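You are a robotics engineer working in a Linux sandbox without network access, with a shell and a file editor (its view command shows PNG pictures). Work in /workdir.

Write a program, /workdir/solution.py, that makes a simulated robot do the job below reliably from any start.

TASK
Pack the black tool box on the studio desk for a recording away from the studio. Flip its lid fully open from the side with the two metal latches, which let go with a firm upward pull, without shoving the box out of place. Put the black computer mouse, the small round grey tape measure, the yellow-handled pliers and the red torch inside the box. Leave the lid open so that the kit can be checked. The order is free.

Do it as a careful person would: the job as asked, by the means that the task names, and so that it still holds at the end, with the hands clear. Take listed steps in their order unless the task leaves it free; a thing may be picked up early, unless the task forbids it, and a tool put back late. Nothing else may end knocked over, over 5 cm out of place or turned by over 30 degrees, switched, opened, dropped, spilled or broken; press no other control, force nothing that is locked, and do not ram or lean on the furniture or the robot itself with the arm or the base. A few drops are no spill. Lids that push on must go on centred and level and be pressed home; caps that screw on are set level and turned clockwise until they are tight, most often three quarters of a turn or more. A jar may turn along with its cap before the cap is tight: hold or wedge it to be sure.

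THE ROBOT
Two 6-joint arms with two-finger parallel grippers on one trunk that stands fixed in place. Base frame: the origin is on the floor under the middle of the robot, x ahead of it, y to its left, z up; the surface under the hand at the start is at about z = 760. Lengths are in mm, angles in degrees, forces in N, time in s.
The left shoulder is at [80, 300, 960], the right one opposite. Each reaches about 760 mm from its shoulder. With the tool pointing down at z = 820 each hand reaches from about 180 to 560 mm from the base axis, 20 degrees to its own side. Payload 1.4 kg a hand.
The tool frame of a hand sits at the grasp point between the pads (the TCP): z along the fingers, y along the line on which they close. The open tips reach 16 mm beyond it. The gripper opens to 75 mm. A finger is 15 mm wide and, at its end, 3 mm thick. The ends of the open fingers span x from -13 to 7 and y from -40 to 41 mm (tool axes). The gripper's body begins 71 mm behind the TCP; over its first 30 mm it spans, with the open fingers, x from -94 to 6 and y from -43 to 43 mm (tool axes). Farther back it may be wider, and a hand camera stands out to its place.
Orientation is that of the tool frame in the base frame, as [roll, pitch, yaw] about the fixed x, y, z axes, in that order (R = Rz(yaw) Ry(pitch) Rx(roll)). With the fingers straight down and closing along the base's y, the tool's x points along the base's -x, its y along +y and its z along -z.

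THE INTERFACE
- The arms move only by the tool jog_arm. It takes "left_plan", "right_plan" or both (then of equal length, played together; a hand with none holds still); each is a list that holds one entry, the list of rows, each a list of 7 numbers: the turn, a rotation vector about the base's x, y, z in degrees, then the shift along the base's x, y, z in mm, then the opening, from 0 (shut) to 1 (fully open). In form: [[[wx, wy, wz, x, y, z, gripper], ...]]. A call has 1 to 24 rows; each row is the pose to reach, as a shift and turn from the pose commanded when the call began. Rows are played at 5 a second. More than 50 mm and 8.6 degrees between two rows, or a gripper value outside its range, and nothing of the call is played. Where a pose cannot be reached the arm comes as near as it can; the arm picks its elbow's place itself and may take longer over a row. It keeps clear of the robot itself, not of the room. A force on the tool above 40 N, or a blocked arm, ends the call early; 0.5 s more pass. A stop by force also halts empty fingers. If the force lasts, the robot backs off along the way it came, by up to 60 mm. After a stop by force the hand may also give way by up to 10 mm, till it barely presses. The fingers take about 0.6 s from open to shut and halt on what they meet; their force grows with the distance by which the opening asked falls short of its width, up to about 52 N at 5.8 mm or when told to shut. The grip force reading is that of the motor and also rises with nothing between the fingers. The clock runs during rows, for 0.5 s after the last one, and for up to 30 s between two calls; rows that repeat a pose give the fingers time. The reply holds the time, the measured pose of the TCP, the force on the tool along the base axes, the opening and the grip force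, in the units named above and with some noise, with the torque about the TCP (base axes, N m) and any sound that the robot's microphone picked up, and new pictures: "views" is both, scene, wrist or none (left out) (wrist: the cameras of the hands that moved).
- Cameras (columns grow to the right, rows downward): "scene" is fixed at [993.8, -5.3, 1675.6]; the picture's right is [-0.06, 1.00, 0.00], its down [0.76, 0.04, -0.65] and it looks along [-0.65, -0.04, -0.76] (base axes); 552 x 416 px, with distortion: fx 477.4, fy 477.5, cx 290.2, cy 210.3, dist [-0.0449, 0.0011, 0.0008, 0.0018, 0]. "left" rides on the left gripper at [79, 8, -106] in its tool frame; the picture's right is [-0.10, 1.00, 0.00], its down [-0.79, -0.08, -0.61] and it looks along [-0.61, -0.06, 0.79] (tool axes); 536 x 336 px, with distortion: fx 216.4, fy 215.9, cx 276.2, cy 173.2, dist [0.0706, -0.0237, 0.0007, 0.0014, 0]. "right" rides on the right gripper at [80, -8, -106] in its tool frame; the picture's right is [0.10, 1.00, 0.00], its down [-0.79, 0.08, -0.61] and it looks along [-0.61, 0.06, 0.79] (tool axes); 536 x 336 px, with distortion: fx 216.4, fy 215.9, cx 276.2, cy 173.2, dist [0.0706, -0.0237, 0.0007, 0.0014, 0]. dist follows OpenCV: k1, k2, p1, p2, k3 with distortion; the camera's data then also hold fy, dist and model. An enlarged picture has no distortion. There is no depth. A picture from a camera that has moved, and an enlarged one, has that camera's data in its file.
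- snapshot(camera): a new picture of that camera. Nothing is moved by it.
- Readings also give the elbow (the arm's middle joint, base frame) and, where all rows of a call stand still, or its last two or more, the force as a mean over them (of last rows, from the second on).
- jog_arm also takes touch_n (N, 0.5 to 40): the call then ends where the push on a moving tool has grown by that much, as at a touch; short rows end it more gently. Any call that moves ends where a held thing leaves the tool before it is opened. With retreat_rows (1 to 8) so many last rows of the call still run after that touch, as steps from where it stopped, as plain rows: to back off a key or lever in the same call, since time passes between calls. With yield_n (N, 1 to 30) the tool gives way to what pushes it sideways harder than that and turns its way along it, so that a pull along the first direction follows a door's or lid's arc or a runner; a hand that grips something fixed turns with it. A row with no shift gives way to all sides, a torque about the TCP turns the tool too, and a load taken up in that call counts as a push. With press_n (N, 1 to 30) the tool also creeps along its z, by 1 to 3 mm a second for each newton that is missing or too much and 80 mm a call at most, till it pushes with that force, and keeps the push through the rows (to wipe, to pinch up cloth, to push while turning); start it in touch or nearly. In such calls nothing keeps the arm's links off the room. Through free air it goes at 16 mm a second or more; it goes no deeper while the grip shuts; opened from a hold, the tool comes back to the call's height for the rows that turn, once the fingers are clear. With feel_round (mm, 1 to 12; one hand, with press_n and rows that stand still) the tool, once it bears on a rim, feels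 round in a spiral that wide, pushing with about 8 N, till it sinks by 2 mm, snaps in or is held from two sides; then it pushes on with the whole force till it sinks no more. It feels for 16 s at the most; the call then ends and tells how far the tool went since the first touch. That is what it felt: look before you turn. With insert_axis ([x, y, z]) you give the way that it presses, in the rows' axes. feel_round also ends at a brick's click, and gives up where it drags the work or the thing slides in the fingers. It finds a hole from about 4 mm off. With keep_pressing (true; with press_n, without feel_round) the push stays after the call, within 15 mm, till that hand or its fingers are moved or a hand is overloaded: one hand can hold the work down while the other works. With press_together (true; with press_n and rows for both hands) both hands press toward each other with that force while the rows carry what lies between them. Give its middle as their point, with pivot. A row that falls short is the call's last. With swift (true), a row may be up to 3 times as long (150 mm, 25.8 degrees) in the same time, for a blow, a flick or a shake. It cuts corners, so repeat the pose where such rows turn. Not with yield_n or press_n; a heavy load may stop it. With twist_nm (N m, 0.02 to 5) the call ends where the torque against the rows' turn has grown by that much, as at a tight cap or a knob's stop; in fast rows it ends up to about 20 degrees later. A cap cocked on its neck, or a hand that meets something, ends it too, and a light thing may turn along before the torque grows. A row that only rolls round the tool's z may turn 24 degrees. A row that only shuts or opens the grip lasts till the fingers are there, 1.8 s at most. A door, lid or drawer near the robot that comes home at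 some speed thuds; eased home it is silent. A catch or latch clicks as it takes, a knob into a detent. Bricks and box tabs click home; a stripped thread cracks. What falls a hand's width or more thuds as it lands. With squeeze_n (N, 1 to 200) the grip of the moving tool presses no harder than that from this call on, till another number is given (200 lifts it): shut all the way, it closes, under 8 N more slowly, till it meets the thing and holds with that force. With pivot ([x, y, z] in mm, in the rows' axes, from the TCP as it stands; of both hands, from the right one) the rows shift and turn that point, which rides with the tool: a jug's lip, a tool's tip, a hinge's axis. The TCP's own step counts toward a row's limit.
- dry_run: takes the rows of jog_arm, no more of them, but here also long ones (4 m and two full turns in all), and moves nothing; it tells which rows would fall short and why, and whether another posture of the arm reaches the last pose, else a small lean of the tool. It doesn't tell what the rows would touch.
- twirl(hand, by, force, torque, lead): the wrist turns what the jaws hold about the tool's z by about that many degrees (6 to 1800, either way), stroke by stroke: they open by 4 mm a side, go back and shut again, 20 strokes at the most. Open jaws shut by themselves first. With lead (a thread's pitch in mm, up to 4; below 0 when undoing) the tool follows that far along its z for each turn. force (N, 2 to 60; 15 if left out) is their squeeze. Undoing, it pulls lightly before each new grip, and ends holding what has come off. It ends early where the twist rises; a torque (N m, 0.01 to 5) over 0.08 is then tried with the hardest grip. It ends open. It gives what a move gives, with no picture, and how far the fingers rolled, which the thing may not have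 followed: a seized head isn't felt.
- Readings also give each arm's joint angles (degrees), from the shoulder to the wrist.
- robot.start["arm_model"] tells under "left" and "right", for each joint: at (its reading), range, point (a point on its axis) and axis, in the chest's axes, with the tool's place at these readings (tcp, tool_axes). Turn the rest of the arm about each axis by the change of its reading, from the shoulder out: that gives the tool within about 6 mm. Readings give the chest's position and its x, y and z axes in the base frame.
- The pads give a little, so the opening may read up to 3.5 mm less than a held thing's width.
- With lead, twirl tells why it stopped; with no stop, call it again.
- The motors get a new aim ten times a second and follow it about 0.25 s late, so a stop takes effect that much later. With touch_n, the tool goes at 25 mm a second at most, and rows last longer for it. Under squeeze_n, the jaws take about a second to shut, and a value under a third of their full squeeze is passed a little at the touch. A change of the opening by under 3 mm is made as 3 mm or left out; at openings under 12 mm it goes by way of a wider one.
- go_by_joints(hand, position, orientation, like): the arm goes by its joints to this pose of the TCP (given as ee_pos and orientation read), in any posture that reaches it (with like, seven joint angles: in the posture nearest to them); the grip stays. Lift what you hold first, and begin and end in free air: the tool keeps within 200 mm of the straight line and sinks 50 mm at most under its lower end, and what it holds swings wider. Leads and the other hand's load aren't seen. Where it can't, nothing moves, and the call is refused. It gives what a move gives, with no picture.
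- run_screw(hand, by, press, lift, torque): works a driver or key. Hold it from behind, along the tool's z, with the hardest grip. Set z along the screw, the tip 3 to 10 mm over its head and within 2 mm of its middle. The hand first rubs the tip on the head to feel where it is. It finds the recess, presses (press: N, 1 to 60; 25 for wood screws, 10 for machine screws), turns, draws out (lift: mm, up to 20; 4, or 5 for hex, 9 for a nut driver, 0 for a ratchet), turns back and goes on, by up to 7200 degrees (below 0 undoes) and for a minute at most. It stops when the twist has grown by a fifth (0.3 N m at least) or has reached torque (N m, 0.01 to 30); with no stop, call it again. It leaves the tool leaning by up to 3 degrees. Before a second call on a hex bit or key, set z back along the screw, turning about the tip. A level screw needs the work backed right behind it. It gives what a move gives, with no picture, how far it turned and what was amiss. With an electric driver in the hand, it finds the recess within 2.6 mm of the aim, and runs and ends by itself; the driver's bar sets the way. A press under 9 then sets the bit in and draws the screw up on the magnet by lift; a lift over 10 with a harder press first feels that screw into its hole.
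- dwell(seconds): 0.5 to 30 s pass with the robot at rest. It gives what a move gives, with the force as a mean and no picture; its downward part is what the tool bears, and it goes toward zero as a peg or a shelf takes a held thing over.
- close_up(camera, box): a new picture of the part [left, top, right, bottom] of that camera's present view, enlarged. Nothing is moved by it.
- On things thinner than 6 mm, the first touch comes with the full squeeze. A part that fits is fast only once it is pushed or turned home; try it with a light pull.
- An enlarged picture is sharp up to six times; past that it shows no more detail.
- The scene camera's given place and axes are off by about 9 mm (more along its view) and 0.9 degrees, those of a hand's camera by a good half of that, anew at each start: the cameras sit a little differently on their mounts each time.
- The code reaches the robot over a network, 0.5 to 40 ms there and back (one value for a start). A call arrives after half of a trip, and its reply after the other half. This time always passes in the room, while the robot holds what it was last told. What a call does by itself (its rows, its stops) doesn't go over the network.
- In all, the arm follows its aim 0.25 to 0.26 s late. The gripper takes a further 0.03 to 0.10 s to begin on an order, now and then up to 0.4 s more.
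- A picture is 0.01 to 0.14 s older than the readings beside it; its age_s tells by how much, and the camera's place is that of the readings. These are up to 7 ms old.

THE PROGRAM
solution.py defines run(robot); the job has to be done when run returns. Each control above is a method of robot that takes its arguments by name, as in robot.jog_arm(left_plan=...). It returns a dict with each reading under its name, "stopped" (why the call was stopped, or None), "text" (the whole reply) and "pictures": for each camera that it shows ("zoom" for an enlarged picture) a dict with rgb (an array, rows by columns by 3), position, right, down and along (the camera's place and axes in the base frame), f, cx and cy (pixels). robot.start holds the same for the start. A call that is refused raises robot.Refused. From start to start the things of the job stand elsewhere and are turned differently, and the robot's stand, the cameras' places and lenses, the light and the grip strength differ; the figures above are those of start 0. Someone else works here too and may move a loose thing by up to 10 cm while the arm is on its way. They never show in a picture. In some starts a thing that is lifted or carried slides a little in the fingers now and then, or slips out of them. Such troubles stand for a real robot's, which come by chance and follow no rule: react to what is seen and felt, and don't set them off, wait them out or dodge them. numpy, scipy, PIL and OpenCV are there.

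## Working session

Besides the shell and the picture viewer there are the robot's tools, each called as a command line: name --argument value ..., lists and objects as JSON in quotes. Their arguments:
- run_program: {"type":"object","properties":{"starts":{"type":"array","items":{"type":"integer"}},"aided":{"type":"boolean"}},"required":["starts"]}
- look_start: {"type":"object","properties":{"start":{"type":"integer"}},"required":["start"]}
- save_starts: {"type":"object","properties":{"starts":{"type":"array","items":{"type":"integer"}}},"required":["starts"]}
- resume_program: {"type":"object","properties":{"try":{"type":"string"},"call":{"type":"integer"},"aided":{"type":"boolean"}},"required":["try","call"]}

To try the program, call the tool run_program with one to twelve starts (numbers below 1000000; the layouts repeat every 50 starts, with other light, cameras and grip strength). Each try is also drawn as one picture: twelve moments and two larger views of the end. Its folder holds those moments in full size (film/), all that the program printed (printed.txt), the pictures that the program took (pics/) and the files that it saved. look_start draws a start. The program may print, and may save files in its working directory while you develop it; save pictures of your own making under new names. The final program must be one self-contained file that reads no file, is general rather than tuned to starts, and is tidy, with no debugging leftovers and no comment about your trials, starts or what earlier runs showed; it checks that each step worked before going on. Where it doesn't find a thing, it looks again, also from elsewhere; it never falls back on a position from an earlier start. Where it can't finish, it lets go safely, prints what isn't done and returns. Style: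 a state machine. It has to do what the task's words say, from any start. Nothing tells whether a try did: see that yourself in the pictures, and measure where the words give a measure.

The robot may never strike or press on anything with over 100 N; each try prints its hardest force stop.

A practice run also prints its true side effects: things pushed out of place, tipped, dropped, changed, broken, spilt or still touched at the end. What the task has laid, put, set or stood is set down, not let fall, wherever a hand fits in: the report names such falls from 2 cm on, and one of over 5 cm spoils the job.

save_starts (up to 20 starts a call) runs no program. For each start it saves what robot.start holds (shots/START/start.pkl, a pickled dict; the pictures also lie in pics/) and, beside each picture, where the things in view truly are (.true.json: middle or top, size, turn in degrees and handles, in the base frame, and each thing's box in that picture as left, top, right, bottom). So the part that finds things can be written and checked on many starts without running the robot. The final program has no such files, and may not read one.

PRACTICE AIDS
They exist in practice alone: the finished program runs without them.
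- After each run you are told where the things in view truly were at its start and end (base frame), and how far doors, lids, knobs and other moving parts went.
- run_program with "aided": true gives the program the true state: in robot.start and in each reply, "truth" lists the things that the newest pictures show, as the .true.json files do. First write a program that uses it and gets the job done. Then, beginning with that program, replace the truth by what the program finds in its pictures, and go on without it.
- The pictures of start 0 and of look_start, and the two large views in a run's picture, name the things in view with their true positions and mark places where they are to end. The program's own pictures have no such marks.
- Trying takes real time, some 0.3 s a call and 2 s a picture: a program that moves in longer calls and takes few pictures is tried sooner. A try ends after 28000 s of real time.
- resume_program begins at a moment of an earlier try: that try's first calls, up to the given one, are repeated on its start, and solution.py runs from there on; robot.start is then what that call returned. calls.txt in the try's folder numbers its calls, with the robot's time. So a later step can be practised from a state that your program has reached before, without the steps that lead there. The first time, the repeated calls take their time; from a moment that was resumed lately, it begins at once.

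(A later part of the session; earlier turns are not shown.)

```bash
cd /workdir/dev; wc -l p*.py; cat p6_job.py
```

```text
     8 p0_head.py
   323 p1_kin.py
   130 p2_eye.py
    99 p2b_cal.py
   173 p2c_find.py
   173 p3_arm.py
   259 p4_box.py
   265 p5_things.py
   652 p6_job.py
    51 probe_bot.py
    40 probe_latch.py
  2173 total


# ----------------------------------------------------------------- the job

SURVEY = np.array([[-25, 30, 70, 75, 40, 75], [-40, 10, 95, 65, 35, 110], [-35, -5, 110, 80, 35, 100],
                   [50, 20, 70, 80, -5, 60], [30, 30, 35, 80, 30, 100], [40, -40, 115, 65, 10, 40],
                   [-20, -40, 95, 75, 20, -75], [45, 5, 105, 45, -35, -95], [55, 10, 95, 60, -40, -110],
                   [30, 30, 65, 75, -30, -65]], float)
PARK = np.array([-30, -10, 90, 75, 0, 0], float)
FIXED = [DESK_TOP, CHEST, MAST]
UNSEEN = Solid([700, 0, DESK], [520, 900, 215])
BOX_WEIGHT, LID_WEIGHT, MOST_FALL = 17.0, 6.0, 48.0
LID_TRIES, THING_TRIES, PATIENCE = 12, 10, 40
FAINT, HOPELESS = 0.2, -70.0


def own(side, q):
    """A posture of the right arm, mirrored for the left one."""
    return q * np.array([-SIDES[side], 1, 1, 1, -SIDES[side], -SIDES[side]])


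class Job:
    """The state machine: each state is a method that returns the name of the next one."""

    def __init__(self, robot):
        self.robot = robot
        self.arms = {side: Arm(robot, side) for side in SIDES}
        self.arms["right"].other, self.arms["left"].other = self.arms.values()
        self.things = [Thing(forms) for forms in FORMS]
        self.views, self.bystanders, self.brink, self.box, self.home, self.reach = [], [], None, None, None, None
        self.thing, self.move = None, None
        self.latched, self.tries, self.failures, self.returns = True, 0, 0, 0

    # -- helpers

    def room(self, but=None):
        """What stands still, without the box."""
        return FIXED + self.bystanders + [solid for thing in self.things if thing is not but and not thing.held
                                          for solid in thing.solids()]

    def around(self, arm):
        """Everything that an arm keeps clear of on its way."""
        return self.room() + self.box.solids() + arm.other.solids(margin=15)

    def on_desk(self, places):
        return self.brink.distance(frames(places)[0]) > 0

    def go(self, arm, q, margin=35.0):
        if not arm.travel(q, self.around(arm), margin):
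            raise Failed("the %s arm met something on its way" % arm.side)

    def park(self, arm):
        self.go(arm, own(arm.side, PARK))

    # -- looking round

    def survey(self):
        """Take pictures all round, calibrate the arms by them, and find the box, the things and what stands near."""
        high, first = FIXED + [UNSEEN], not self.views
        for arm in self.arms.values() if first else ():
            self.views.append(View(arm.side, self.robot.start))
            tcp = arm.pose[0]
            arm.straight(np.append(tcp[:2], max(tcp[2], DESK + 235)), step=30)
            arm.travel(own(arm.side, PARK), high)
        for arm in self.arms.values():
            for q in SURVEY if first else SURVEY[RANDOM.permutation(len(SURVEY))[:5]] + RANDOM.uniform(-9, 9, (5, 6)) * (1, 0, 0, 0, 1, 1):
                arm.travel(own(arm.side, q), high + arm.other.solids(), 20)
                self.views.append(arm.look())
            arm.travel(own(arm.side, PARK), high + arm.other.solids(), 20)
        matches = calibrate(self.views, {side: arm.calibration for side, arm in self.arms.items()})
        for arm in self.arms.values():
            arm.goal = arm.q
        place, score = BOX_LOOK.locate(self.views, (330, -250), (760, 350), tries=3)[0]
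        note("matches", matches, "box", place, round(score, 2))  #D
        if matches < 150 or score < 0.45:
            raise Failed("the box is not clearly seen")
        self.box, self.brink, self.bystanders = Box(place), desk_brink(self.views), [seen_chest(self.views)]
        note("brink", self.brink.centre[0] + 500, rotvec(self.brink.axes)[2], "chest", self.bystanders[0].centre[0] + 122, rotvec(self.bystanders[0].axes)[2])  #D
        for thing in self.things:
            thing.place, score = thing.kind.look.locate(self.views, *REGION, self.box.solids(), allowed=self.on_desk)[0]
            thing.seen = score > thing.kind.sure + 0.12
            note(thing.kind.name, thing.place, round(score, 2), offset(self, thing))  #D
        for look, count, height, radius in ((BOTTLE_LOOK, 1, 215, 36), (CUP_LOOK, 2, 95, 45)):
            for place, score in look.locate(self.views, (300, -650), (740, 600), self.box.solids() + self.bystanders, tries=16)[:count]:
                if score > 0.33:
                    self.bystanders.append(Solid([*place[:2], DESK], (0, 0, height - 0.6 * radius), radius=radius))
                    note("bystander", height, place[:2], round(score, 2), level=2)  #D
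        return "find_latches"

    def find_latches(self):
        """Look the box's long sides in the face till it is clear which has the latches and which the hinges."""
        boxes, views = [Box(self.box.place + (0, 0, yaw)) for yaw in (0, 180)], []
        for _ in range(3):
            for box in boxes:
                points, facing = pose_of(box.frame, grid((-130, 130), [-108], [135]))[0], -box.frame[1][:, 1]
                if facing[0] < 0.5:
                    views.append(self.look_at(self.arms.values(), points, 300, box.body(), views, facing))
            scores = [box.fittings(self.views) + box.fittings(views) for box in boxes]
            note("fittings", boxes[0].place, *[box.fittings(v) for v in (self.views, views) for box in boxes])  #D
            if np.ptp(scores) > 0.3:
                break
        self.box = boxes[np.argmax(scores)]
        self.home = self.box.place.copy()
        return "choose"

    def look_at(self, arms, points, distance, screens, earlier, facing=UP):
        """A picture of some points on a face, by the arm that sees them best and from another side than `earlier` views."""
        def score(q):
            tcp, axes, _ = forward(arm.side, q)
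            eye = tcp + apply(axes, CAMERA)
            x, y, z = np.moveaxis(unit(points - eye[:, None]) @ axes, -1, 0)
            down, across, ray = abs(np.degrees(np.arctan2(-x, z)) - 17), abs(np.degrees(np.arcsin(y))), unit(middle - eye)
            value = -(2 * np.maximum(down - 11, 0) + 2 * np.maximum(across - 33, 0) + 0.3 * (down + across)).mean(1)
            value -= 0.1 * abs(np.linalg.norm(middle - eye, axis=1) - distance) + 60 * np.maximum(ray @ facing + 0.75, 0)
            value -= 0.04 * np.linalg.norm((q - arm.goal) * Q_WEIGHT, axis=1) + 60 * sum(s.hides(eye, middle) for s in screens)
            value -= sum(60 * np.maximum(0.5 - np.linalg.norm(ray - unit(middle - view.position), axis=1), 0) for view in earlier)
            return value + 2 * room_and_gap(arm.side, q, arm.balls, solids, 40)

        plans, middle = [], points.mean(0)
        for arm in arms:
            arm.opening, solids = OPEN, self.around(arm)
            plans.append((*search(score, Q_LOW + 12, Q_HIGH - 12, 4000, 7), arm))
        q, _, arm = max(plans, key=lambda plan: plan[1])
        self.go(arm, q)
        return arm.look()

    def find_box(self):
        """Look at the box and correct its place and its lid's angle."""
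        box, views = self.box, []
        corners = grid((-190, 190), (-95, 95), [125])
        points = np.vstack([pose_of(frame, corners)[0] for frame in (box.frame, box.frame, box.lid_frame(box.angle))])
        screens = [box.block(box.lid_frame(box.angle), (0, 0, 150), (260, 140, 30))] if box.is_open else []
        for reach, least in ((45, 0.3), (120, 0.28), (120, 0.24)):
            for arm in self.arms.values():
                views.append(self.look_at([arm], points, 450, screens, views))
            fits = [box.fit(views, reach, (0, 4)), (None, 0) if self.latched else box.fit(views, reach, (80, 108))]
            (_, rival), (state, score) = sorted(fits, key=lambda fit: fit[1])
            note("box fit", state[:3] - box.place, state[3], score, rival)  #D
            if score > max(least, rival + 0.06) and np.linalg.norm(state[:2] - box.place[:2]) < 0.8 * reach:
                unmoved = box.is_open and np.linalg.norm(state[:2] - box.place[:2]) < 15
                box.place, box.angle = (state[:3] + box.place) / 2 if unmoved else state[:3], state[3]
                self.home = self.home if self.tries else box.place.copy()
                return
        raise Failed("the box is not where it was")

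    def spot(self, thing, centre, reach, in_box):
        """Look at an area from two sides, then more closely at its likeliest spot.

        Returns by how much the best find there passes for the thing, and its form and place.
        """
        def allowed(places):
            free = gap(frames(places, level + 17)[0][:, None], 0, [MAST] + taken) > 6
            return (self.box.contains(places) == in_box) & self.on_desk(places) & (free | (in_box and thing.packed))

        level, aim, views = DESK + in_box * Box.FLOOR, centre, []
        taken = [solid for other in self.things if other.seen and other is not thing for solid in other.solids()]
        screens = self.box.solids() + self.bystanders
        for _ in range(4):
            points = np.append(aim, level + 20) + grid((-1, 1), (-1, 1), [0]) * (reach / 2 if len(views) < 2 else 30)
            views.append(self.look_at(self.arms.values(), points, 280, self.box.solids(), views))
            if len(views) > 1:
                finds = [(score - kind.sure - thing.doubt(place), kind, place) for kind in thing.forms
                         for place, score in kind.look.locate(views, centre - reach, centre + reach, screens, level, 20, allowed)]
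                margin, kind, place = max(finds, key=lambda find: find[0])
                note("  spot", len(views), in_box, kind.name, place - thing.place, margin + kind.sure, truth(self, thing, place))  #D
                if margin > 0.08 * (len(views) == 2) or margin + kind.sure < FAINT:
                    break
                aim = place[:2]
        return margin, kind, place

    def seek(self, thing, areas):
        """Search areas (centre, reach, in the box, handicap), the likeliest first, and take the best find; False if none will do."""
        finds = []
        for centre, reach, in_box, handicap in areas:
            margin, kind, place = self.spot(thing, centre, reach, in_box)
            finds.append((margin - handicap, kind, place, in_box))
            if margin - handicap > 0.1 * (len(finds) > 1):
                break
        margin, kind, place, in_box = max(finds, key=lambda find: find[0])
        thing.seen = margin + thing.doubt(place) > 0
        if thing.seen:
            thing.kind, thing.place, thing.packed = kind, place, in_box
        return thing.seen

    def find(self):
        """Look for a thing round its last place, then all over the desk, and in the box if it may have fallen in."""
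        thing, last = self.thing, self.thing.place[:2]
        wide = sorted(grid((310, 580), (-400, -60, 280)), key=lambda centre: np.linalg.norm(centre - last))
        areas = [(last, 150, False, 0)] + [(centre, 180, False, 0) for centre in wide]
        if self.box.is_open and thing.lifted:
            over = self.box.contains(thing.place)
            areas.insert(0 if over else len(areas), (self.box.place[:2], 200, True, 0 if over else 0.1))
        if not self.seek(thing, areas):
            thing.tries += 3
            print("The %s is not to be seen." % thing.kind.name)
        return "choose"

    # -- the lid

    def come_to_bar(self, lift):
        arm = self.arms[lift.side]
        arm.opening = 50.0
        self.go(arm, lift.posture(0, 30))
        arm.settle()
        return arm

    def take_bar(self, arm, lift, firmly=False):
        """Grip the carry bar with the fingertips down on the lid, and note how the hand then lies in the box's frame.

        A firm press seats it deep between the pads for a hard pull, but would latch a free lid again.
        """
        arm.grip(50, 200)
        arm.weight = 0.0
        for arm.opening, back in ((50.0, 8), (29.0, 0)):
            arm.straight(*lift.poses(1.5, back), step=3 + back / 2)
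        arm.weight, arm.opening = -7.0 if firmly else -2.5, 0.0
        for arm.squeeze, rows in ((2, 5), (200 if firmly else 18, 3)):
            arm.play([arm.goal] * rows)
        self.check_bar(arm)
        if arm.adrift:
            raise Failed("the hand was stopped at the carry bar")
        origin, axes = self.box.frame
        self.box.place[:2] += (arm.miss @ axes[:, 1]) * axes[:2, 1]
        lift.held = (arm.pose[0] - self.box.frame[0]) @ axes, axes.T @ arm.pose[1]
        note("bar", arm.side, arm.width, "miss", arm.miss @ self.box.frame[1], level=2)  #D

    def check_bar(self, arm):
        if not 14 < arm.width < 30:
            raise Failed("the carry bar is not in the hand")

    def leave_bar(self, arm, lift, angle):
        arm.grip(50)
        arm.weight, arm.trim = 0.0, np.zeros(6)
        arm.straight(*lift.poses(angle, 30))

    def move_bar(self, arm, lift, height):
        """Bring the bar over the box's own place, with the box hanging by `height` or sliding on the desk.

        False if it comes up too easily for the whole box to hang from it.
        """
        tcp, axes = pose_of(Box(self.home).frame, *lift.held)
        arm.weight, arm.trim = BOX_WEIGHT * (height > 0), np.zeros(6)
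        aim = inverse(arm.side, tcp + (height or 2) * UP, axes, nearest=True)
        arm.follow(joint_line(arm.q, aim), 8)
        for _ in range(8):
            miss = arm.miss * (1, 1, height > 0)
            note("  move_bar", height, arm.miss @ self.box.frame[1], arm.width, level=3)  #D
            self.check_bar(arm)
            if miss[2] > 12:
                return False
            if np.linalg.norm(miss) < (4 if height else 7) or max(abs(arm.trim)) > 9:
                break
            trim = arm.trim + swung(arm.side, aim, -0.7 * miss) - aim
            arm.trim = trim * min(1, 10 / max(abs(trim)))
            arm.play([aim] * 2)
        self.box.place = self.home + np.append((arm.pose[0] - tcp)[:2], rotvec(arm.pose[1] @ axes.T)[2])
        return True

    def lower_bar(self, arm, lift):
        """Let the bar down in a grip that it can turn in, never drawing the lid shut, and tell from the hand where the box stands."""
        self.check_bar(arm)
        arm.weight, arm.trim, arm.squeeze = LID_WEIGHT, np.zeros(6), 14
        arm.play([arm.q] * 2)
        back = self.box.frame[1][:, 1]
        self.box.place[:2] += max((arm.pose[0] - lift.holding(lift.angle_at(arm.pose[0]))[0]) @ back, 0) * back[:2]
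        arm.weight = LID_WEIGHT / 2
        arm.follow(joint_line(arm.q, inverse(arm.side, *lift.holding(1.5), nearest=True)), 8)
        arm.play([arm.goal] * 3)
        self.check_bar(arm)
        self.box.place[:2] += arm.miss[:2]

    def set_back(self, arm, lift):
        """Where the box has shifted, draw it back to its own place by the bar; by a free lid only from far off."""
< truncated lines 287-370 >
        self.leave_bar(arm, lift, 0)
        watch(self, "set back", self.box.place - self.home, "latched", self.latched)  #D
        self.find_box()
        return "choose"

    def plan_lid(self):
        room = self.room()
        plans = [(Lift(self.box, side, 103, room + arm.other.solids(own(arm.other.side, PARK))), None) for side, arm in self.arms.items()]
        for angle in (20, 14, 9):
            if max(lift.value for lift, _ in plans) > 6:
                break
            for side, arm in self.arms.items():
                lift = Lift(self.box, side, angle, room)
                if lift.value > -10:
                    holder = arm.solids(lift.posture(0)) + arm.solids(lift.posture(angle))
                    push = Push(self.box, arm.other.side, angle, room, holder)
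                    lift.value = min(lift.value, push.value + 6)
                    plans.append((lift, push))
        return max(plans, key=lambda plan: plan[0].value)

    def swing_lid(self, arm, lift, start, end):
        angles, twist = np.linspace(start, end, int((end - start) / 3.5) + 2)[1:], -0.25 * self.box.frame[1][:, 0]
        jog({arm: [arm.order(lift.posture(angle), self.box.lid_load(angle), twist) for angle in angles]})

    def open_lid(self):
        """Raise the lid by its bar; where that hand cannot take it all the way, the other one pushes it over."""
        lift, push = self.plan_lid()
        note("lift", lift.side, lift.angle, lift.choice, round(lift.value), push and (push.choice, round(push.value)))  #D
        helper = self.arms[lift.side].other
        self.park(helper)
        if push:
            self.park(helper.other)
            helper.opening = 0.0
            self.go(helper, push.posture(push.first, 70))
            helper.settle()
        arm = self.come_to_bar(lift)
        self.take_bar(arm, lift)
        self.latched = not self.lid_comes(arm, lift)
        if self.latched:
            self.lower_bar(arm, lift)
            raise Failed("the lid does not come up")
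        self.swing_lid(arm, lift, min(lift.angle, 9), lift.angle)
        self.check_bar(arm)
        watch(self, "lifted", arm.width, arm.miss @ self.box.frame[1])  #D
        if push:
            helper.straight(*push.poses(push.first), step=10)
            helper.weight = LID_WEIGHT / 3
            helper.play(push.posture(np.linspace(push.first, push.wedge, 4)))
            watch(self, "under", helper.miss @ self.box.frame[1])  #D
        self.leave_bar(arm, lift, lift.angle)
        self.box.angle = lift.angle if push else Box.WIDE_OPEN
        self.park(arm)
        watch(self, "left")  #D
        if push:
            helper.play(push.posture(np.arange(push.wedge, push.LAST, 2.5)))
            watch(self, "pushed", helper.miss @ self.box.frame[1])  #D
            helper.weight = 0.0
            helper.straight(helper.pose[0] - 25 * self.box.frame[1][:, 1])
            helper.opening = OPEN
            self.box.angle = Box.WIDE_OPEN
            self.park(helper)
        self.find_box()
        watch(self, "end")  #D
        if not self.box.is_open:
            raise Failed("the lid did not stay open")
        return "choose"

    # -- the things

    def plan_move(self, thing):
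        """The next move for a thing: into the box, or first to a spot from which that goes better.

        Also its worth, and by how much that falls short of the worth of the thing's best way into the box.
        """
        opened, room = Box(self.box.place, Box.WIDE_OPEN), self.room(thing)
        self.reach = self.reach or {side: Reach(opened, side, FIXED + self.bystanders) for side in SIDES}
        packed = [solid for other in self.things if other.packed and other is not thing for solid in other.solids()]

        def packings(anywhere):
            return [Packing(thing, side, room, opened, self.reach[side], packed, anywhere) for side in SIDES]

        plans = [(packing.value, packing) for packing in packings(False)]
        best = direct = max(value for value, _ in plans)
        for packing, side in itertools.product(packings(True) if direct < 8 else (), SIDES):
            best = max(best, packing.value)
            if packing.value > direct + 8:
                staging = Staging(thing, side, room + opened.solids(), self.brink, packing)
                plans.append((packing.value + min(staging.value - 10, 0) - 8, staging))
                if not self.box.is_open and staging.value < 10:
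                    staging = Staging(thing, side, room + self.box.solids(), self.brink, packing, early=True)
                    plans.append((packing.value + min(staging.value - 10, 0) - 11, staging))
        value, move = max(plans, key=lambda plan: plan[0])
        return move, value, best - value

    def choose(self):
        """Pick the next step. A thing that is better taken while the lid is shut is moved aside first."""
        left = [thing for thing in self.things if not thing.packed and thing.tries < THING_TRIES]
        if not self.box.is_open:
            left = [thing for thing in left if not thing.waits]
            if not left:
                astray = np.linalg.norm(self.box.place[:2] - self.home[:2]) > 35 and self.tries < LID_TRIES
                return "finish" if self.tries > LID_TRIES + 3 else "unlatch" if self.latched or astray else "open_lid"
        if not left:
            return "finish"
        thing = self.thing = min(left, key=lambda thing: thing.tries)
        if not thing.seen:
            return "find"
        self.move, value, loss = self.plan_move(thing)
        note(thing.kind.name, type(self.move).__name__, self.move.side, self.move.choice, value, "loss", loss, "fall", self.move.choice is not None and self.move.target(self.move.choice)[2], level=2 - self.box.is_open - self.move.early)  #D
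        if not self.box.is_open and not self.move.early:
            thing.waits = True
        elif value > -8 or value > HOPELESS and loss < 16 + 12 * thing.tries:
            return "pick"
        elif value < HOPELESS and thing.kind.spare:
            thing.kind, frame = thing.kind.spare
            thing.lay(*pose_of(thing.frame, *frame))
        else:
            thing.tries, thing.seen = thing.tries + 1, value > HOPELESS
        return "choose"

    def lies_there(self, arm, thing, trust):
        """Look at a thing from over it; False if it is seen not to lie there.

        Its place is corrected across the line of sight only, since one picture tells little along it.
        """
        look, views = thing.kind.look, [arm.look()]
        if not views[0].shows(thing.frame[0][None] + 20 * UP, self.box.solids())[0]:
            note("  hover hidden")  #D
            return True
        place, score = look.adjust(views, thing.place)
        other, rival = look.locate(views, place[:2] - 110, place[:2] + 110, self.box.solids(), DESK, 12, self.on_desk)[0]
        note("  hover", place - thing.place, score, "rival", other - place, rival, truth(self, thing, place))  #D
        sure, doubt = thing.kind.sure, thing.doubt(place)
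        elsewhere = np.linalg.norm(other[:2] - place[:2]) > 8 and rival > max(score + 0.08, sure + 0.08) + 3 * doubt
        if elsewhere or score < sure - 0.12 - 2 * doubt:
            return False
        shift, ray = place - thing.place, unit(thing.frame[0] + 20 * UP - views[0].position) * (1, 1, 0)
        thing.place = thing.place + np.interp(score - sure, (-0.06, 0.1), (0, trust)) * (shift - (shift @ ray) * ray)
        return True

    def pick(self):
        """Come down over the thing in two steps, each time making sure that it still lies there, and take it."""
        move, thing = self.move, self.thing
        kind, arm, hover = move.kind, self.arms[move.side], move.choice[4]
        self.park(arm.other)
        arm.opening = OPEN
        self.go(arm, inverse(arm.side, *backed(*move.hold(), hover), nearest=True))
        arm.settle(3)
        thing.seen, thing.tries = False, thing.tries + 0.5
        there = self.lies_there(arm, thing, 1.0)
        if there:
            arm.straight(*backed(*move.hold(), move.CLOSE), step=15)
            arm.settle()
            there = self.lies_there(arm, thing, 0.5)
        if not there or joint_room(arm.side, inverse(arm.side, *move.hold())) < -3:
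            thing.missed += [] if there else [thing.place]
            arm.straight(*backed(*move.hold(), hover), step=15)
            return "find"
        thing.tries += 0.5
        arm.grip(kind.opening)
        done = arm.straight(*move.hold(), step=8)
        arm.weight = -kind.press
        done = done and arm.play([arm.goal] * 2)
        note("  down", arm.miss @ arm.pose[1], "dz", arm.miss[2], arm.goal[2])  #D
        if not done or np.linalg.norm(arm.miss) > 12:
            raise Failed("the fingers met something over the " + kind.name)
        arm.opening, arm.squeeze = 0.0, kind.squeeze
        arm.play([arm.goal] * 7)
        note("  grip", arm.width, arm.miss @ arm.pose[1])  #D
        if not kind.fits(arm.width):
            thing.missed.append(thing.place)
            raise Failed("the %s is not in the hand" % kind.name)
        arm.weight, arm.load = kind.weight, np.c_[move.load(move.choice), kind.balls[:, 3]]
        thing.held, thing.lifted, self.returns = True, True, 0
        if not self.carry(arm, backed(*move.hold(), hover), 10, 15, 12):
            raise Failed("the %s does not come up" % kind.name)
        note("  up", arm.width, truth(self, thing), level=2)  #D
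        return "put"

    def carry(self, arm, pose, step, slack=12.0, tolerance=2.5):
        """A straight move with the thing in the hand; False if something holds it up by more than `slack`."""
        done = arm.straight(*pose, step=step)
        if done and arm.miss[2] < 7:
            arm.settle(tolerance)
        if not self.thing.kind.fits(arm.width):
            raise Failed("the %s has slipped" % self.thing.kind.name)
        note("  carry", arm.miss, level=2 - (arm.miss[2] > slack))  #D
        return done and arm.miss[2] < slack and np.linalg.norm(arm.miss) < slack + 15

    def let_go(self, arm):
        """Open the fingers a little, and note where that leaves the thing."""
        thing = self.thing
        thing.lay(*pose_of(arm.pose, *relative(self.move.grip(self.move.choice))))
        thing.held = False
        arm.weight, arm.load, arm.opening = 0.0, np.zeros((0, 4)), min(arm.width + 13, OPEN)
        arm.play([arm.goal] * 4)

    def set_down(self, arm, way, slack=45.0):
        """Carry the thing to the last pose of a way, go down it to within `slack` of the first, let go and come back."""
        self.go(arm, inverse(arm.side, *way[-1], nearest=True))
        note("  over", arm.width, truth(self, self.thing))  #D
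        if all(self.carry(arm, pose, 12) for pose in way[:1:-1]) and self.carry(arm, way[1], 12, max(slack - 15, 12)):
            if self.carry(arm, backed(*way[0], 0, -3), 6, slack, np.inf):
                note("  set", arm.width, arm.miss, truth(self, self.thing))  #D
                self.let_go(arm)
            arm.straight(*way[1], step=8)
        arm.straight(*way[-1], step=15)
        note("  left", truth(self, self.thing, self.thing.place))  #D
        if self.thing.held:
            raise Failed("the %s met something" % self.thing.kind.name)

    def put(self):
        """Set the thing down in the box, or on its spot on the desk."""
        move, thing = self.move, self.thing
        tcp, axes, fall = move.target(move.choice)
        slack = np.clip(MOST_FALL + 5 * thing.tries - fall, 10, 45)
        self.set_down(self.arms[move.side], [backed(tcp, axes, *step) for step in move.WAY_OUT], slack)
        thing.tries, thing.packed, thing.waits = thing.tries - 1, isinstance(move, Packing), True
        return "check"

    def check(self):
        """See that the thing lies where it was put. What was let go deep in the box is there unless it clearly shows outside."""
        thing, middle = self.thing, self.box.place[:2]
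        further = [(middle, 200, True, 0.04), (middle, 330, False, 0.12)] if thing.packed else []
        self.seek(thing, [(thing.place[:2], 70, thing.packed, 0)] + further)
        return "choose"

    # -- failures and the end

    def lower(self, arm):
        """With no way left to a better spot, lower what the hand holds till it stands, and let go."""
        for _ in range(30):
            if not arm.straight(forward(arm.side, arm.goal)[0] - 15 * UP) or arm.miss[2] > 12:
                break
        self.let_go(arm)

    def empty(self, arm):
        """Take a held thing back to where it lay, and draw the fingers off whatever they touch."""
        if len(arm.load):
            arm.play([arm.goal] * 3)
            if not self.thing.kind.fits(arm.width):
                note("  slipped at", arm.pose[0], arm.width, truth(self, self.thing, self.thing.place))  #D
                self.let_go(arm)
            elif self.returns == 3:
                self.lower(arm)
            else:
                self.returns += 1
                self.set_down(arm, [backed(*self.move.hold(), back) for back in (0, 22, self.move.choice[4])])
        if arm.opening < OPEN:
            arm.weight, arm.trim, arm.opening = 0.0, np.zeros(6), min(arm.width + 13, OPEN)
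            arm.play([arm.q] * 3)
            arm.straight(*backed(*arm.pose, 35))
            arm.opening = OPEN

    def recover(self):
        """After a failed step: empty the hands, and see how the box stands."""
        for arm in self.arms.values():
            self.empty(arm)
        if self.failures > PATIENCE:
            return "finish"
        if self.home is None:
            return "find_latches" if self.box else "survey"
        self.find_box()
        return "choose"

    def finish(self):
        """Take a last look at the lid, and get the hands clear."""
        if self.failures <= PATIENCE:
            was_open = self.box.is_open
            self.find_box()
            if was_open and not self.box.is_open:
                raise Failed("the lid has fallen")
        for arm in self.arms.values() if self.box else ():
            self.park(arm)
        return "done"

    def report(self):
        undone = ["the %s is not in the box" % thing.kind.name for thing in self.things if not thing.packed]
        undone += [] if self.box and self.box.is_open else ["the lid is not open"]
        print("Not done: %s." % "; ".join(undone) if undone else "The kit is in the box and the lid is open.")


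def run(robot):
    job, state = Job(robot), "survey"
    job, state = resumed(job, state)  #D
    while state != "done" and job.failures < PATIENCE + 4:
        checkpoint(job, state)  #D
        try:
            state = getattr(job, state)()
        except (Failed, robot.Refused) as problem:
            print("%s: %s" % (state, problem))
            job.failures, state = job.failures + 1, "recover"
            if job.failures > DEV_PATIENCE: break  #D
    checkpoint(job, state)  #D
    job.report()
```

```bash
cd /workdir/dev; sed -n 283,378p p6_job.py; cat p0_head.py; cat final.sh; cat build.sh; cat state.py; cat sub.py
```

```text
        arm.squeeze, arm.trim, angles = 18, np.zeros(6), [0.0]
        for arm.weight in (7, 8.5) + (9.5,) * 6:
            lead = angles[-1] + 4.5
            arm.play([lift.rolled(*lift.holding(lead), 0, -1.5 * lead)] * 5)
            self.check_bar(arm)
            angles.append(lift.angle_at(arm.pose[0]))
            note("  pull", arm.weight, "angle", round(angles[-1], 1), arm.width, level=2)  #D
            if angles[-1] > min(angles[1] + 5.5, 14):
                return True
            if len(angles) > 4 and angles[-1] < angles[-3] + 1:
                break
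        return False

    def plan_unlatch(self):
        plans, plane = [], self.box.frame[1][:, 1:]
        for (side, arm), style in itertools.product(self.arms.items(), (Flick, Knock)):
            lift = max((Lift(self.box, side, angle, self.room(), style.LEAN, BOX_WEIGHT * (style.HANG > 0)) for angle in (18, 8)),
                       key=lambda lift: min(lift.value, 5) + 0.4 * lift.angle)
            if lift.value > -15:
                holder = [solid for tug in ((0, 0), style.TUG) for solid in arm.solids(swung(side, lift.posture(0), plane @ tug), 12)]
                plans.append((lift, style(self.box, arm.other.side, self.room() + holder)))
        if not plans:
            raise Failed("the carry bar is out of reach")
        return max(plans, key=lambda plan: min(plan[0].value, 0) + plan[0].value + plan[1].value)

    def jolt(self, arm, lift, blow, level):
        """Both hands' brisk rows; they end with the box on the desk and the striking hand clear."""
        def tugged(back, up, roll):
            return arm.order(swung(arm.side, lift.rolled(tcp, axes, roll, 0), self.box.frame[1] @ (0, back, up)))

        helper, (tugs, strokes) = arm.other, blow.LEVELS[level]
        if blow.HANG and not self.move_bar(arm, lift, blow.HANG):
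            return
        height = blow.HANG and arm.pose[0][2] - DESK - lift.held[0][2]
        helper.follow(joint_line(helper.goal, blow.posture(blow.START, height=height)), 10)
        helper.settle()
        watch(self, "ready", height, arm.miss @ self.box.frame[1], helper.miss @ self.box.frame[1], level=2)  #D
        self.check_bar(arm)
        tcp, axes, _ = forward(arm.side, arm.goal)
        rows = [tugged(*tug) for tug in tugs]
        arm.weight, arm.trim = LID_WEIGHT, np.zeros(6)
        rows += [tugged(*tug) for tug in blow.EASE]
        jog({arm: rows, helper: [helper.order(blow.posture(shift, height=height)) for shift in strokes]}, swift=True)
        watch(self, "blow", level, "width", arm.width)  #D
        helper.follow(joint_line(helper.goal, blow.posture(blow.CLEAR)), 20)

    def unlatch(self):
        """One hand pulls the carry bar up firmly. Where that only lifts the box, the other one jolts it as well."""
        self.tries += 0.1 * bool(self.tries)
        lift, blow = self.plan_unlatch()
        note("lift", lift.side, lift.angle, lift.choice, round(lift.value), type(blow).__name__, blow.choice, round(blow.value))  #D
        helper = self.arms[blow.side]
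        self.park(helper.other)
        helper.opening = 0.0
        self.go(helper, blow.posture(blow.CLEAR), 25)
        arm = self.come_to_bar(lift)
        while True:
            if self.tries:
                self.take_bar(arm, lift)
                self.latched = not self.lid_comes(arm, lift)
                self.lower_bar(arm, lift)
                watch(self, "tested", self.latched, self.box.place - self.home, level=2)  #D
                self.set_back(arm, lift)
            if not self.latched or self.tries > LID_TRIES:
                break
            self.take_bar(arm, lift, firmly=True)
            self.tries += 1
            if self.tries > 1:
                self.jolt(arm, lift, blow, int(self.tries % 3 != 2))
            else:
                self.move_bar(arm, lift, 10)
                watch(self, "pulled", arm.miss @ self.box.frame[1], level=2)  #D
            self.lower_bar(arm, lift)
            if arm.adrift:
                raise Failed("the hands were stopped short")
        self.leave_bar(arm, lift, 0)
        watch(self, "set back", self.box.place - self.home, "latched", self.latched)  #D
        self.find_box()
        return "choose"

    def plan_lid(self):
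        room = self.room()
        plans = [(Lift(self.box, side, 103, room + arm.other.solids(own(arm.other.side, PARK))), None) for side, arm in self.arms.items()]
        for angle in (20, 14, 9):
            if max(lift.value for lift, _ in plans) > 6:
                break
            for side, arm in self.arms.items():
                lift = Lift(self.box, side, angle, room)
                if lift.value > -10:
                    holder = arm.solids(lift.posture(0)) + arm.solids(lift.posture(angle))
                    push = Push(self.box, arm.other.side, angle, room, holder)
                    lift.value = min(lift.value, push.value + 6)
                    plans.append((lift, push))
        return max(plans, key=lambda plan: plan[0].value)

    def swing_lid(self, arm, lift, start, end):
"""Open the tool box and pack the mouse, the tape measure, the pliers and the torch into it.

The hand cameras calibrate the arms and find everything by its edges. `Job` is the state machine:
survey, unlatch, open_lid, then pick, put and check for each thing, and finish; `choose` selects
the next step, `find` looks for a thing that is not where it was, and `recover` follows a failure.
Lengths are in mm, angles in degrees and forces in N, all in the robot's base frame.
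"""

#!/bin/sh
cd /workdir/dev; cat p0_head.py p1_kin.py p2_eye.py p2b_cal.py p2c_find.py p3_arm.py p4_box.py p5_things.py p6_job.py | grep -v '#D$' > ../solution.py
python3 -m py_compile ../solution.py && grep -n 'note(\|watch(\|truth\|#D' ../solution.py; wc -l ../solution.py
#!/bin/sh
# usage: build.sh [dev tails...]
cd /workdir/dev; cat p1_kin.py p2_eye.py p2b_cal.py p2c_find.py p3_arm.py p4_box.py $(ls p5_*.py 2>/dev/null) p6_job.py "$@" > ../solution.py
VERBOSE=1; DEV_PATIENCE=12
def sub(f,*pairs):
    s=open(f).read()
    for a,b in zip(pairs[::2],pairs[1::2]):
        assert s.count(a)==1,(f,a,s.count(a)); s=s.replace(a,b)
    open(f,'w').write(s)
```

```bash
cd /workdir/dev; cat p4_box.py
```

```text
# ----------------------------------------------------------------- the box

class Box:
    """The tool box: its place (x, y, yaw) and its lid's angle."""

    HINGE = np.array([0.0, 106.0, 124.0])
    BAR_HEIGHT, LID_TOP, FLOOR, WIDE_OPEN = 191.0, 177.0, 4.0, 105.0
    INSIDE = np.array([190.0, 94.0])

    def __init__(self, place, angle=0.0):
        self.place, self.angle = np.array(place, float), angle

    @property
    def frame(self):
        return np.append(self.place[:2], DESK), about(2, self.place[2])

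    @property
    def is_open(self):
        return self.angle > 98

    def contains(self, places):
        return (abs((places[..., :2] - self.place[:2]) @ self.frame[1][:2, :2]) < self.INSIDE).all(-1)

    def lid_frame(self, angle):
        """The frame in which the lid, at any angle, keeps the coordinates it has when shut."""
        hinge, axes = pose_of(self.frame, self.HINGE, about(0, -np.asarray(angle, float)))
        return hinge - apply(axes, self.HINGE), axes

    @staticmethod
    def block(frame, centre, half, radius=0.0):
        return Solid(pose_of(frame, centre)[0], np.subtract(half, radius), frame[1], radius)

    def body(self):
        return [self.block(self.frame, (0, 0, 62), (199, 105, 62), 2)]

    def walls(self):
        return [self.block(self.frame, centre, half) for s in (-1, 1)
                for centre, half in (((0, 100 * s, 62), (199, 5, 62)), ((195 * s, 0, 62), (4, 105, 62)))]

    def lid(self, angle):
        return [self.block(self.lid_frame(angle), (0, 0, 150), (199, 105, 27), 10)]

    def bar(self, angle):
        return [self.block(self.lid_frame(angle), (0, 0, 187), (88, 12, 11), 6)]

    def skirt(self, angle):
        return [self.block(self.lid_frame(angle), (0, -102, 150), (199, 3, 27))]

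    def lid_load(self, angle):
        """The force at the bar that carries the lid."""
        return 6.0 * np.cos(np.radians(angle + 16)) * self.lid_frame(angle / 2 + 10)[1][:, 2]

    def solids(self):
        return (self.walls() if self.angle > 45 else self.body()) + self.lid(self.angle) + self.bar(self.angle)

    def fittings(self, views):
        """How well the views bear out the latches on the shut box's front and the hinges on its back."""
        return agreement(FITTING_EDGES, "grey", 0.6, views, *frames(self.place + grid((-3, 0, 3), (-3, 0, 3), [0]))).max()

    def agreement(self, views, states, sigma):
        """How well the views bear out states (x, y, yaw, lid angle) of the box."""
        body = frames(states)
        hinge, axes = pose_of(body, self.HINGE, about(0, -states[:, 3]))
        lid = hinge - apply(axes, self.HINGE), axes
        shapes = (RIM_EDGES, OPEN_LID_EDGES) if states[0, 3] > 45 else (BODY_EDGES, LID_EDGES)
        parts = [agreement(shape, "grey", sigma, views, *frame, margin=300) for shape, frame in zip(shapes, (body, lid))]
        return (np.mean(parts, 0) + np.min(parts, 0)) / 2

    def fit(self, views, reach, angles):
        """The best state within `reach` mm of the present place, and its score; a far one has to be clearly better."""
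        spread = np.array([reach, reach, reach / 4])
        bounds = np.append(self.place - spread, angles[0]), np.append(self.place + spread, angles[1])
        states = RANDOM.uniform(*bounds, (reach ** 2, 4))
        states = states[peaks(states * (1, 1, 3, 1), self.agreement(views, states, 3.5), 25, 12)]
        states = np.vstack([states, np.append(self.place, np.clip(self.angle, *angles))])
        for sigma in (2.5, 1.2, 0.6):
            states, scores = polish(lambda x: self.agreement(views, x, sigma), states, np.multiply(sigma, (4, 4, 1.2, 2)), 5, 30, *bounds)
        best = np.argmax(scores - np.interp(np.linalg.norm(states[:, :2] - self.place[:2], axis=1), (12, 40), (0, 0.09)))
        return climb(lambda x: self.agreement(views, x, 0.6), states[best, None], (1.5, 1.5, 0.4, 0.8), 4, 6, 80, *bounds)


def room_and_gap(side, q, hand, solids, enough=25.0):
    """How comfortable postures are, in mm: the lesser of their joint room and their clearance."""
    value = np.minimum(3 * joint_room(side, q), enough)
    reached = value > 0
    if reached.any():
        value[reached] = np.minimum(value[reached], clearance(side, q[reached], hand, solids))
    return np.where(reached, value, value - 60)


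def wrist_levers(side, q, way):
    """The torque in N m on each wrist joint from one newton on the fingertips."""
    tcp, axes, _ = forward(side, np.nan_to_num(q)[..., None, :] + 0.01 * np.eye(7, 6, -1)[[0, 4, 5, 6]])
    tips = (tcp + 16 * axes[..., 2]) @ way
    return np.degrees(tips[..., 1:] - tips[..., :1]) / 10


class Lift:
    """A way for one hand to hold the carry bar and raise the lid to an angle, with a load in N on the wrist.

    The bar turns in the fingers only late in the swing, where that friction no longer drags the box along.
    """

    LOW, HIGH = (-1, -45, -45, -48, -25), (1, 50, 45, 48, 25)

    def __init__(self, box, side, angle, solids, lean=0.0, load=0.0):
        self.box, self.side, self.angle, self.solids, self.lean, self.load = box, side, angle, solids, lean, load
        self.choice, self.value = search(self.score, self.LOW, self.HIGH, 1500, 5)
        self.held = None

    def poses(self, angle, back=0.0, choices=None):
        flip, tilt, first_lean, last_lean, along = (self.choice if choices is None else choices).T
        lean = first_lean + (last_lean - first_lean) * np.interp(angle, (max(self.angle - 55, 0), self.angle), (0, 1))
        axes = about(0, lean) @ tool_axes(180 * (flip > 0), tilt)
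        point = np.multiply.outer(along, (1, 0, 0)) + self.box.BAR_HEIGHT * UP
        back = back + straddle(point, axes, 24, self.box.LID_TOP + 1)
        return pose_of(self.box.lid_frame(angle), point - axes[..., 2] * back[..., None], axes)

    def posture(self, angle, back=0.0, choices=None):
        return inverse(self.side, *self.poses(angle, back, choices))

    def holding(self, angle):
        """The hand's pose at a lid angle, with the bar as it was last gripped."""
        return pose_of(self.box.lid_frame(angle), *self.held)

    def rolled(self, tcp, axes, most, least):
        """The posture with the hand rolled the way the lid opens, by as much as the joints allow."""
        q = inverse(self.side, tcp, turn(self.box.frame[1][:, 0], -np.linspace(most, least, 25)) @ axes, nearest=True)
        return q[np.minimum(joint_room(self.side, q), 8).argmax()]

    def angle_at(self, tcp):
        """The lid angle at which the hand on the bar would be as high as this."""
        angles = np.arange(56.0)
        return np.interp(tcp[2], self.holding(angles)[0][:, 2], angles)

    def score(self, choices):
        hand, values = hand_balls(45)[12:], []
        steps = [(angle, 0) for angle in np.linspace(0, self.angle, int(self.angle / 20) + 2)] + [(0, 30), (self.angle, 30)]
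        for angle, back in steps:
            solids = self.solids + self.box.body() + self.box.lid(angle)
            values.append(room_and_gap(self.side, self.posture(angle, back, choices), hand, solids, 18) + (back > 0) * 6)
        _, tilt, first_lean, last_lean, along = (choices - (0, 0, self.lean, self.lean, 0)).T
        strain = (tilt / 25) ** 2 + (first_lean / 18) ** 2 + (last_lean / 22) ** 2 + (along / 15) ** 2
        torque = self.load * abs(wrist_levers(self.side, self.posture(0, 0, choices), UP)).max(-1)
        strain += 15 * np.maximum(torque - 1.1, 0) ** 2
        return np.min(values, 0) - strain - ((choices[:, 2] - choices[:, 3]) / 30) ** 2


class Push:
    """A way for the shut fingers of the other hand to get under the raised lid and push it over."""

    LOW, HIGH = (-60, -140, -60, -60, -35, -20, -180), (60, 140, 60, 60, 20, 40, 180)
    LAST = 88.0

    def __init__(self, box, side, wedge, solids, holder):
        self.box, self.side, self.wedge, self.solids, self.holder = box, side, wedge, solids, holder
        self.first = wedge / 2
        self.choice, self.value = search(self.score, self.LOW, self.HIGH, 4000, 7)

    def poses(self, angle, back=0.0, choices=None):
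        choices = self.choice if choices is None else choices
        share = ((np.asarray(angle) - self.first) / (self.LAST - self.first))[..., None]
        along, heading, rise = np.moveaxis(choices[..., 0:6:2] * (1 - share) + choices[..., 1:6:2] * share, -1, 0)
        depth = np.interp(angle, (30, 75), (0, 46)) + 0 * along
        tip = pose_of(self.box.lid_frame(angle), np.stack([along, 0 * along - 68 + depth / 5, 124 + depth], -1))[0]
        axes = tool_axes(self.box.place[2] + 90 + heading, 90 + rise) @ about(2, choices[..., 6])
        return tip - axes[..., 2] * (16 + back), axes

    def posture(self, angle, back=0.0, choices=None):
        return inverse(self.side, *self.poses(angle, back, choices))

    def score(self, choices):
        hand, box, values = hand_balls(0), self.box, []
        fixed = self.solids + box.body()
        for back in (0, 35, 70):
            solids = fixed + self.holder + box.lid(self.wedge) + (box.lid(0) if back == 70 else [])
            values.append(room_and_gap(self.side, self.posture(self.first, back, choices), hand, solids))
        values.append(room_and_gap(self.side, self.posture(self.wedge, 0, choices), hand, fixed + self.holder))
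        for angle in np.linspace(self.wedge, self.LAST, 6):
            q = self.posture(angle, 0, choices)
            values.append(room_and_gap(self.side, q, hand[18:], fixed + box.lid(angle)) + 8)
            if angle > 55:
                values.append(room_and_gap(self.side, q, hand[:18], box.skirt(angle)) + 8)
        return np.min(values, 0) - 0.04 * abs(choices[:, 2:4]).sum(1) - 0.01 * abs(choices[:, :2]).sum(1)


class Blow:
    """A brisk stroke of the shut fingers that jerks the latches open while the other hand has the carry bar.

    The box is lighter than the latches' hold, so a steady pull alone mostly lifts it whole.
    Each level holds the rows of the hand on the bar and those of the striking one, as shifts in mm toward
    the hinge and upward. The former also rolls with the lid, and its EASE rows keep a freed lid from shutting.
    """

    def __init__(self, box, side, solids):
        self.box, self.side, self.solids = box, side, solids
        self.choice, self.value = search(self.score, self.LOW, self.HIGH, 5000, 8)

    def posture(self, shift, choices=None, height=None):
        """The posture with the fingertips shifted from the touch, when the box hangs by `height`."""
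        origin, axes = self.box.frame
        frame = origin + (self.HANG if height is None else height) * UP, axes
        q = inverse(self.side, *pose_of(frame, *self.touch(self.choice if choices is None else choices)))
        return swung(self.side, q, axes[:, 1:] @ shift)

    def score(self, choices):
        hand, way = hand_balls(0), [self.posture(shift, choices) for shift in ((0, 0), self.START, *self.PASSES)]
        values = [room_and_gap(self.side, q, hand[18:], self.box.solids(), 15) for q in way[:2]]
        values += [room_and_gap(self.side, q, hand, self.solids, 15) for q in way]
        rate = np.nan_to_num(np.linalg.norm(way[1] - way[0], axis=-1)) / np.linalg.norm(self.START)
        levers = wrist_levers(self.side, way[0], self.box.frame[1][:, 1:] @ unit(self.START))
        give = 1000 * (levers ** 2 / Arm.STIFFNESS[3:]).sum(-1)
        return np.min(values, 0) - self.strain(choices) - 5 * give - 10 * np.maximum(rate - 0.3, 0)


class Flick(Blow):
    """Upward, under the lip between the two latches, with the box hanging just over the desk."""

    LOW, HIGH = (-20, -75, -15, -180), (20, 75, 30, 180)
    HANG, LEAN, TUG, START, CLEAR = 36.0, 0.0, (15, 90), (-2, -52), (-42, -20)
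    PASSES, EASE = ((18, 95), (-42, 75), (-2, -70), CLEAR), [(0, -31, 6)]
    LEVELS = (([(0, -20, 0), (0, -36, 0)], [(18, 93), (-42, 75), (-50, 60)]),
              ([(-22, 50, 0), (-6, -93, 0), (-22, -6, 0)], [(-18, -74), (26, -10), (-16, 129), (-50, 60)]))
    TIP = np.array([(x + t * widen, s * (3 + 6 * t), 16 - 30 * t)
                    for x, widen in ((-8, -18), (-1, -8), (6, 2)) for s in (-1, 1) for t in np.linspace(0, 1.2, 37)])

    def hook(self, choices):
        """Tool axes, the spot of the fingertips that meets the lip, and how steeply they slope off it there."""
        axes = tool_axes(90 + choices[..., 1], 90 - choices[..., 2]) @ about(2, choices[..., 3])
        x, y, z = np.moveaxis(self.TIP @ np.swapaxes(axes, -1, -2), -1, 0)
        depth = y.max(-1, keepdims=True) - y
        low, top, high = ((z - 8 * np.maximum(depth - d, 0)).max(-1) for d in (2.5, 4.5, 5.5))
        return axes, np.stack([x[..., ::37].mean(-1), y.max(-1), top], -1), np.degrees(np.arctan2(high - low, 3))

    def touch(self, choices):
        axes, spot, _ = self.hook(choices)
        return np.multiply.outer(choices[..., 0], (1, 0, 0)) + (0, -103, 126) - spot, axes

    def strain(self, choices):
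        return (choices[:, 0] / 8) ** 2 + 0.4 * np.maximum(self.hook(choices)[2] - 15, 0)


class Knock(Blow):
    """Level, on the wall under the hinge: for latches that face away, out of the arms' reach."""

    LOW, HIGH = (-120, -60, -10, -180), (120, 60, 60, 180)
    HANG, LEAN, TUG, START, CLEAR = 0.0, -8.0, (90, 80), (75, 0), (75, 0)
    PASSES, EASE = ((-50, 0),), [(-20, 0, 14), (0, 5, 10)]
    LEVELS = (([(40, -65, 0), (105, 65, 0)], [(88, 0), (-58, 12), (30, 0), CLEAR]),
              ([(30, 25, 13), (88, 135, 9)], [(84, 0), (-63, 20), (40, -5), CLEAR]))

    def touch(self, choices):
        axes = tool_axes(choices[..., 1] - 90, 90 - choices[..., 2]) @ about(2, choices[..., 3])
        return np.multiply.outer(choices[..., 0], (1, 0, 0)) + (0, 104, 118) - 16 * axes[..., 2], axes

    def strain(self, choices):
        return 6 + (choices[:, 0] / 30) ** 2 + (choices[:, 1] / 25) ** 2 + ((choices[:, 2] - 10) / 15) ** 2
```

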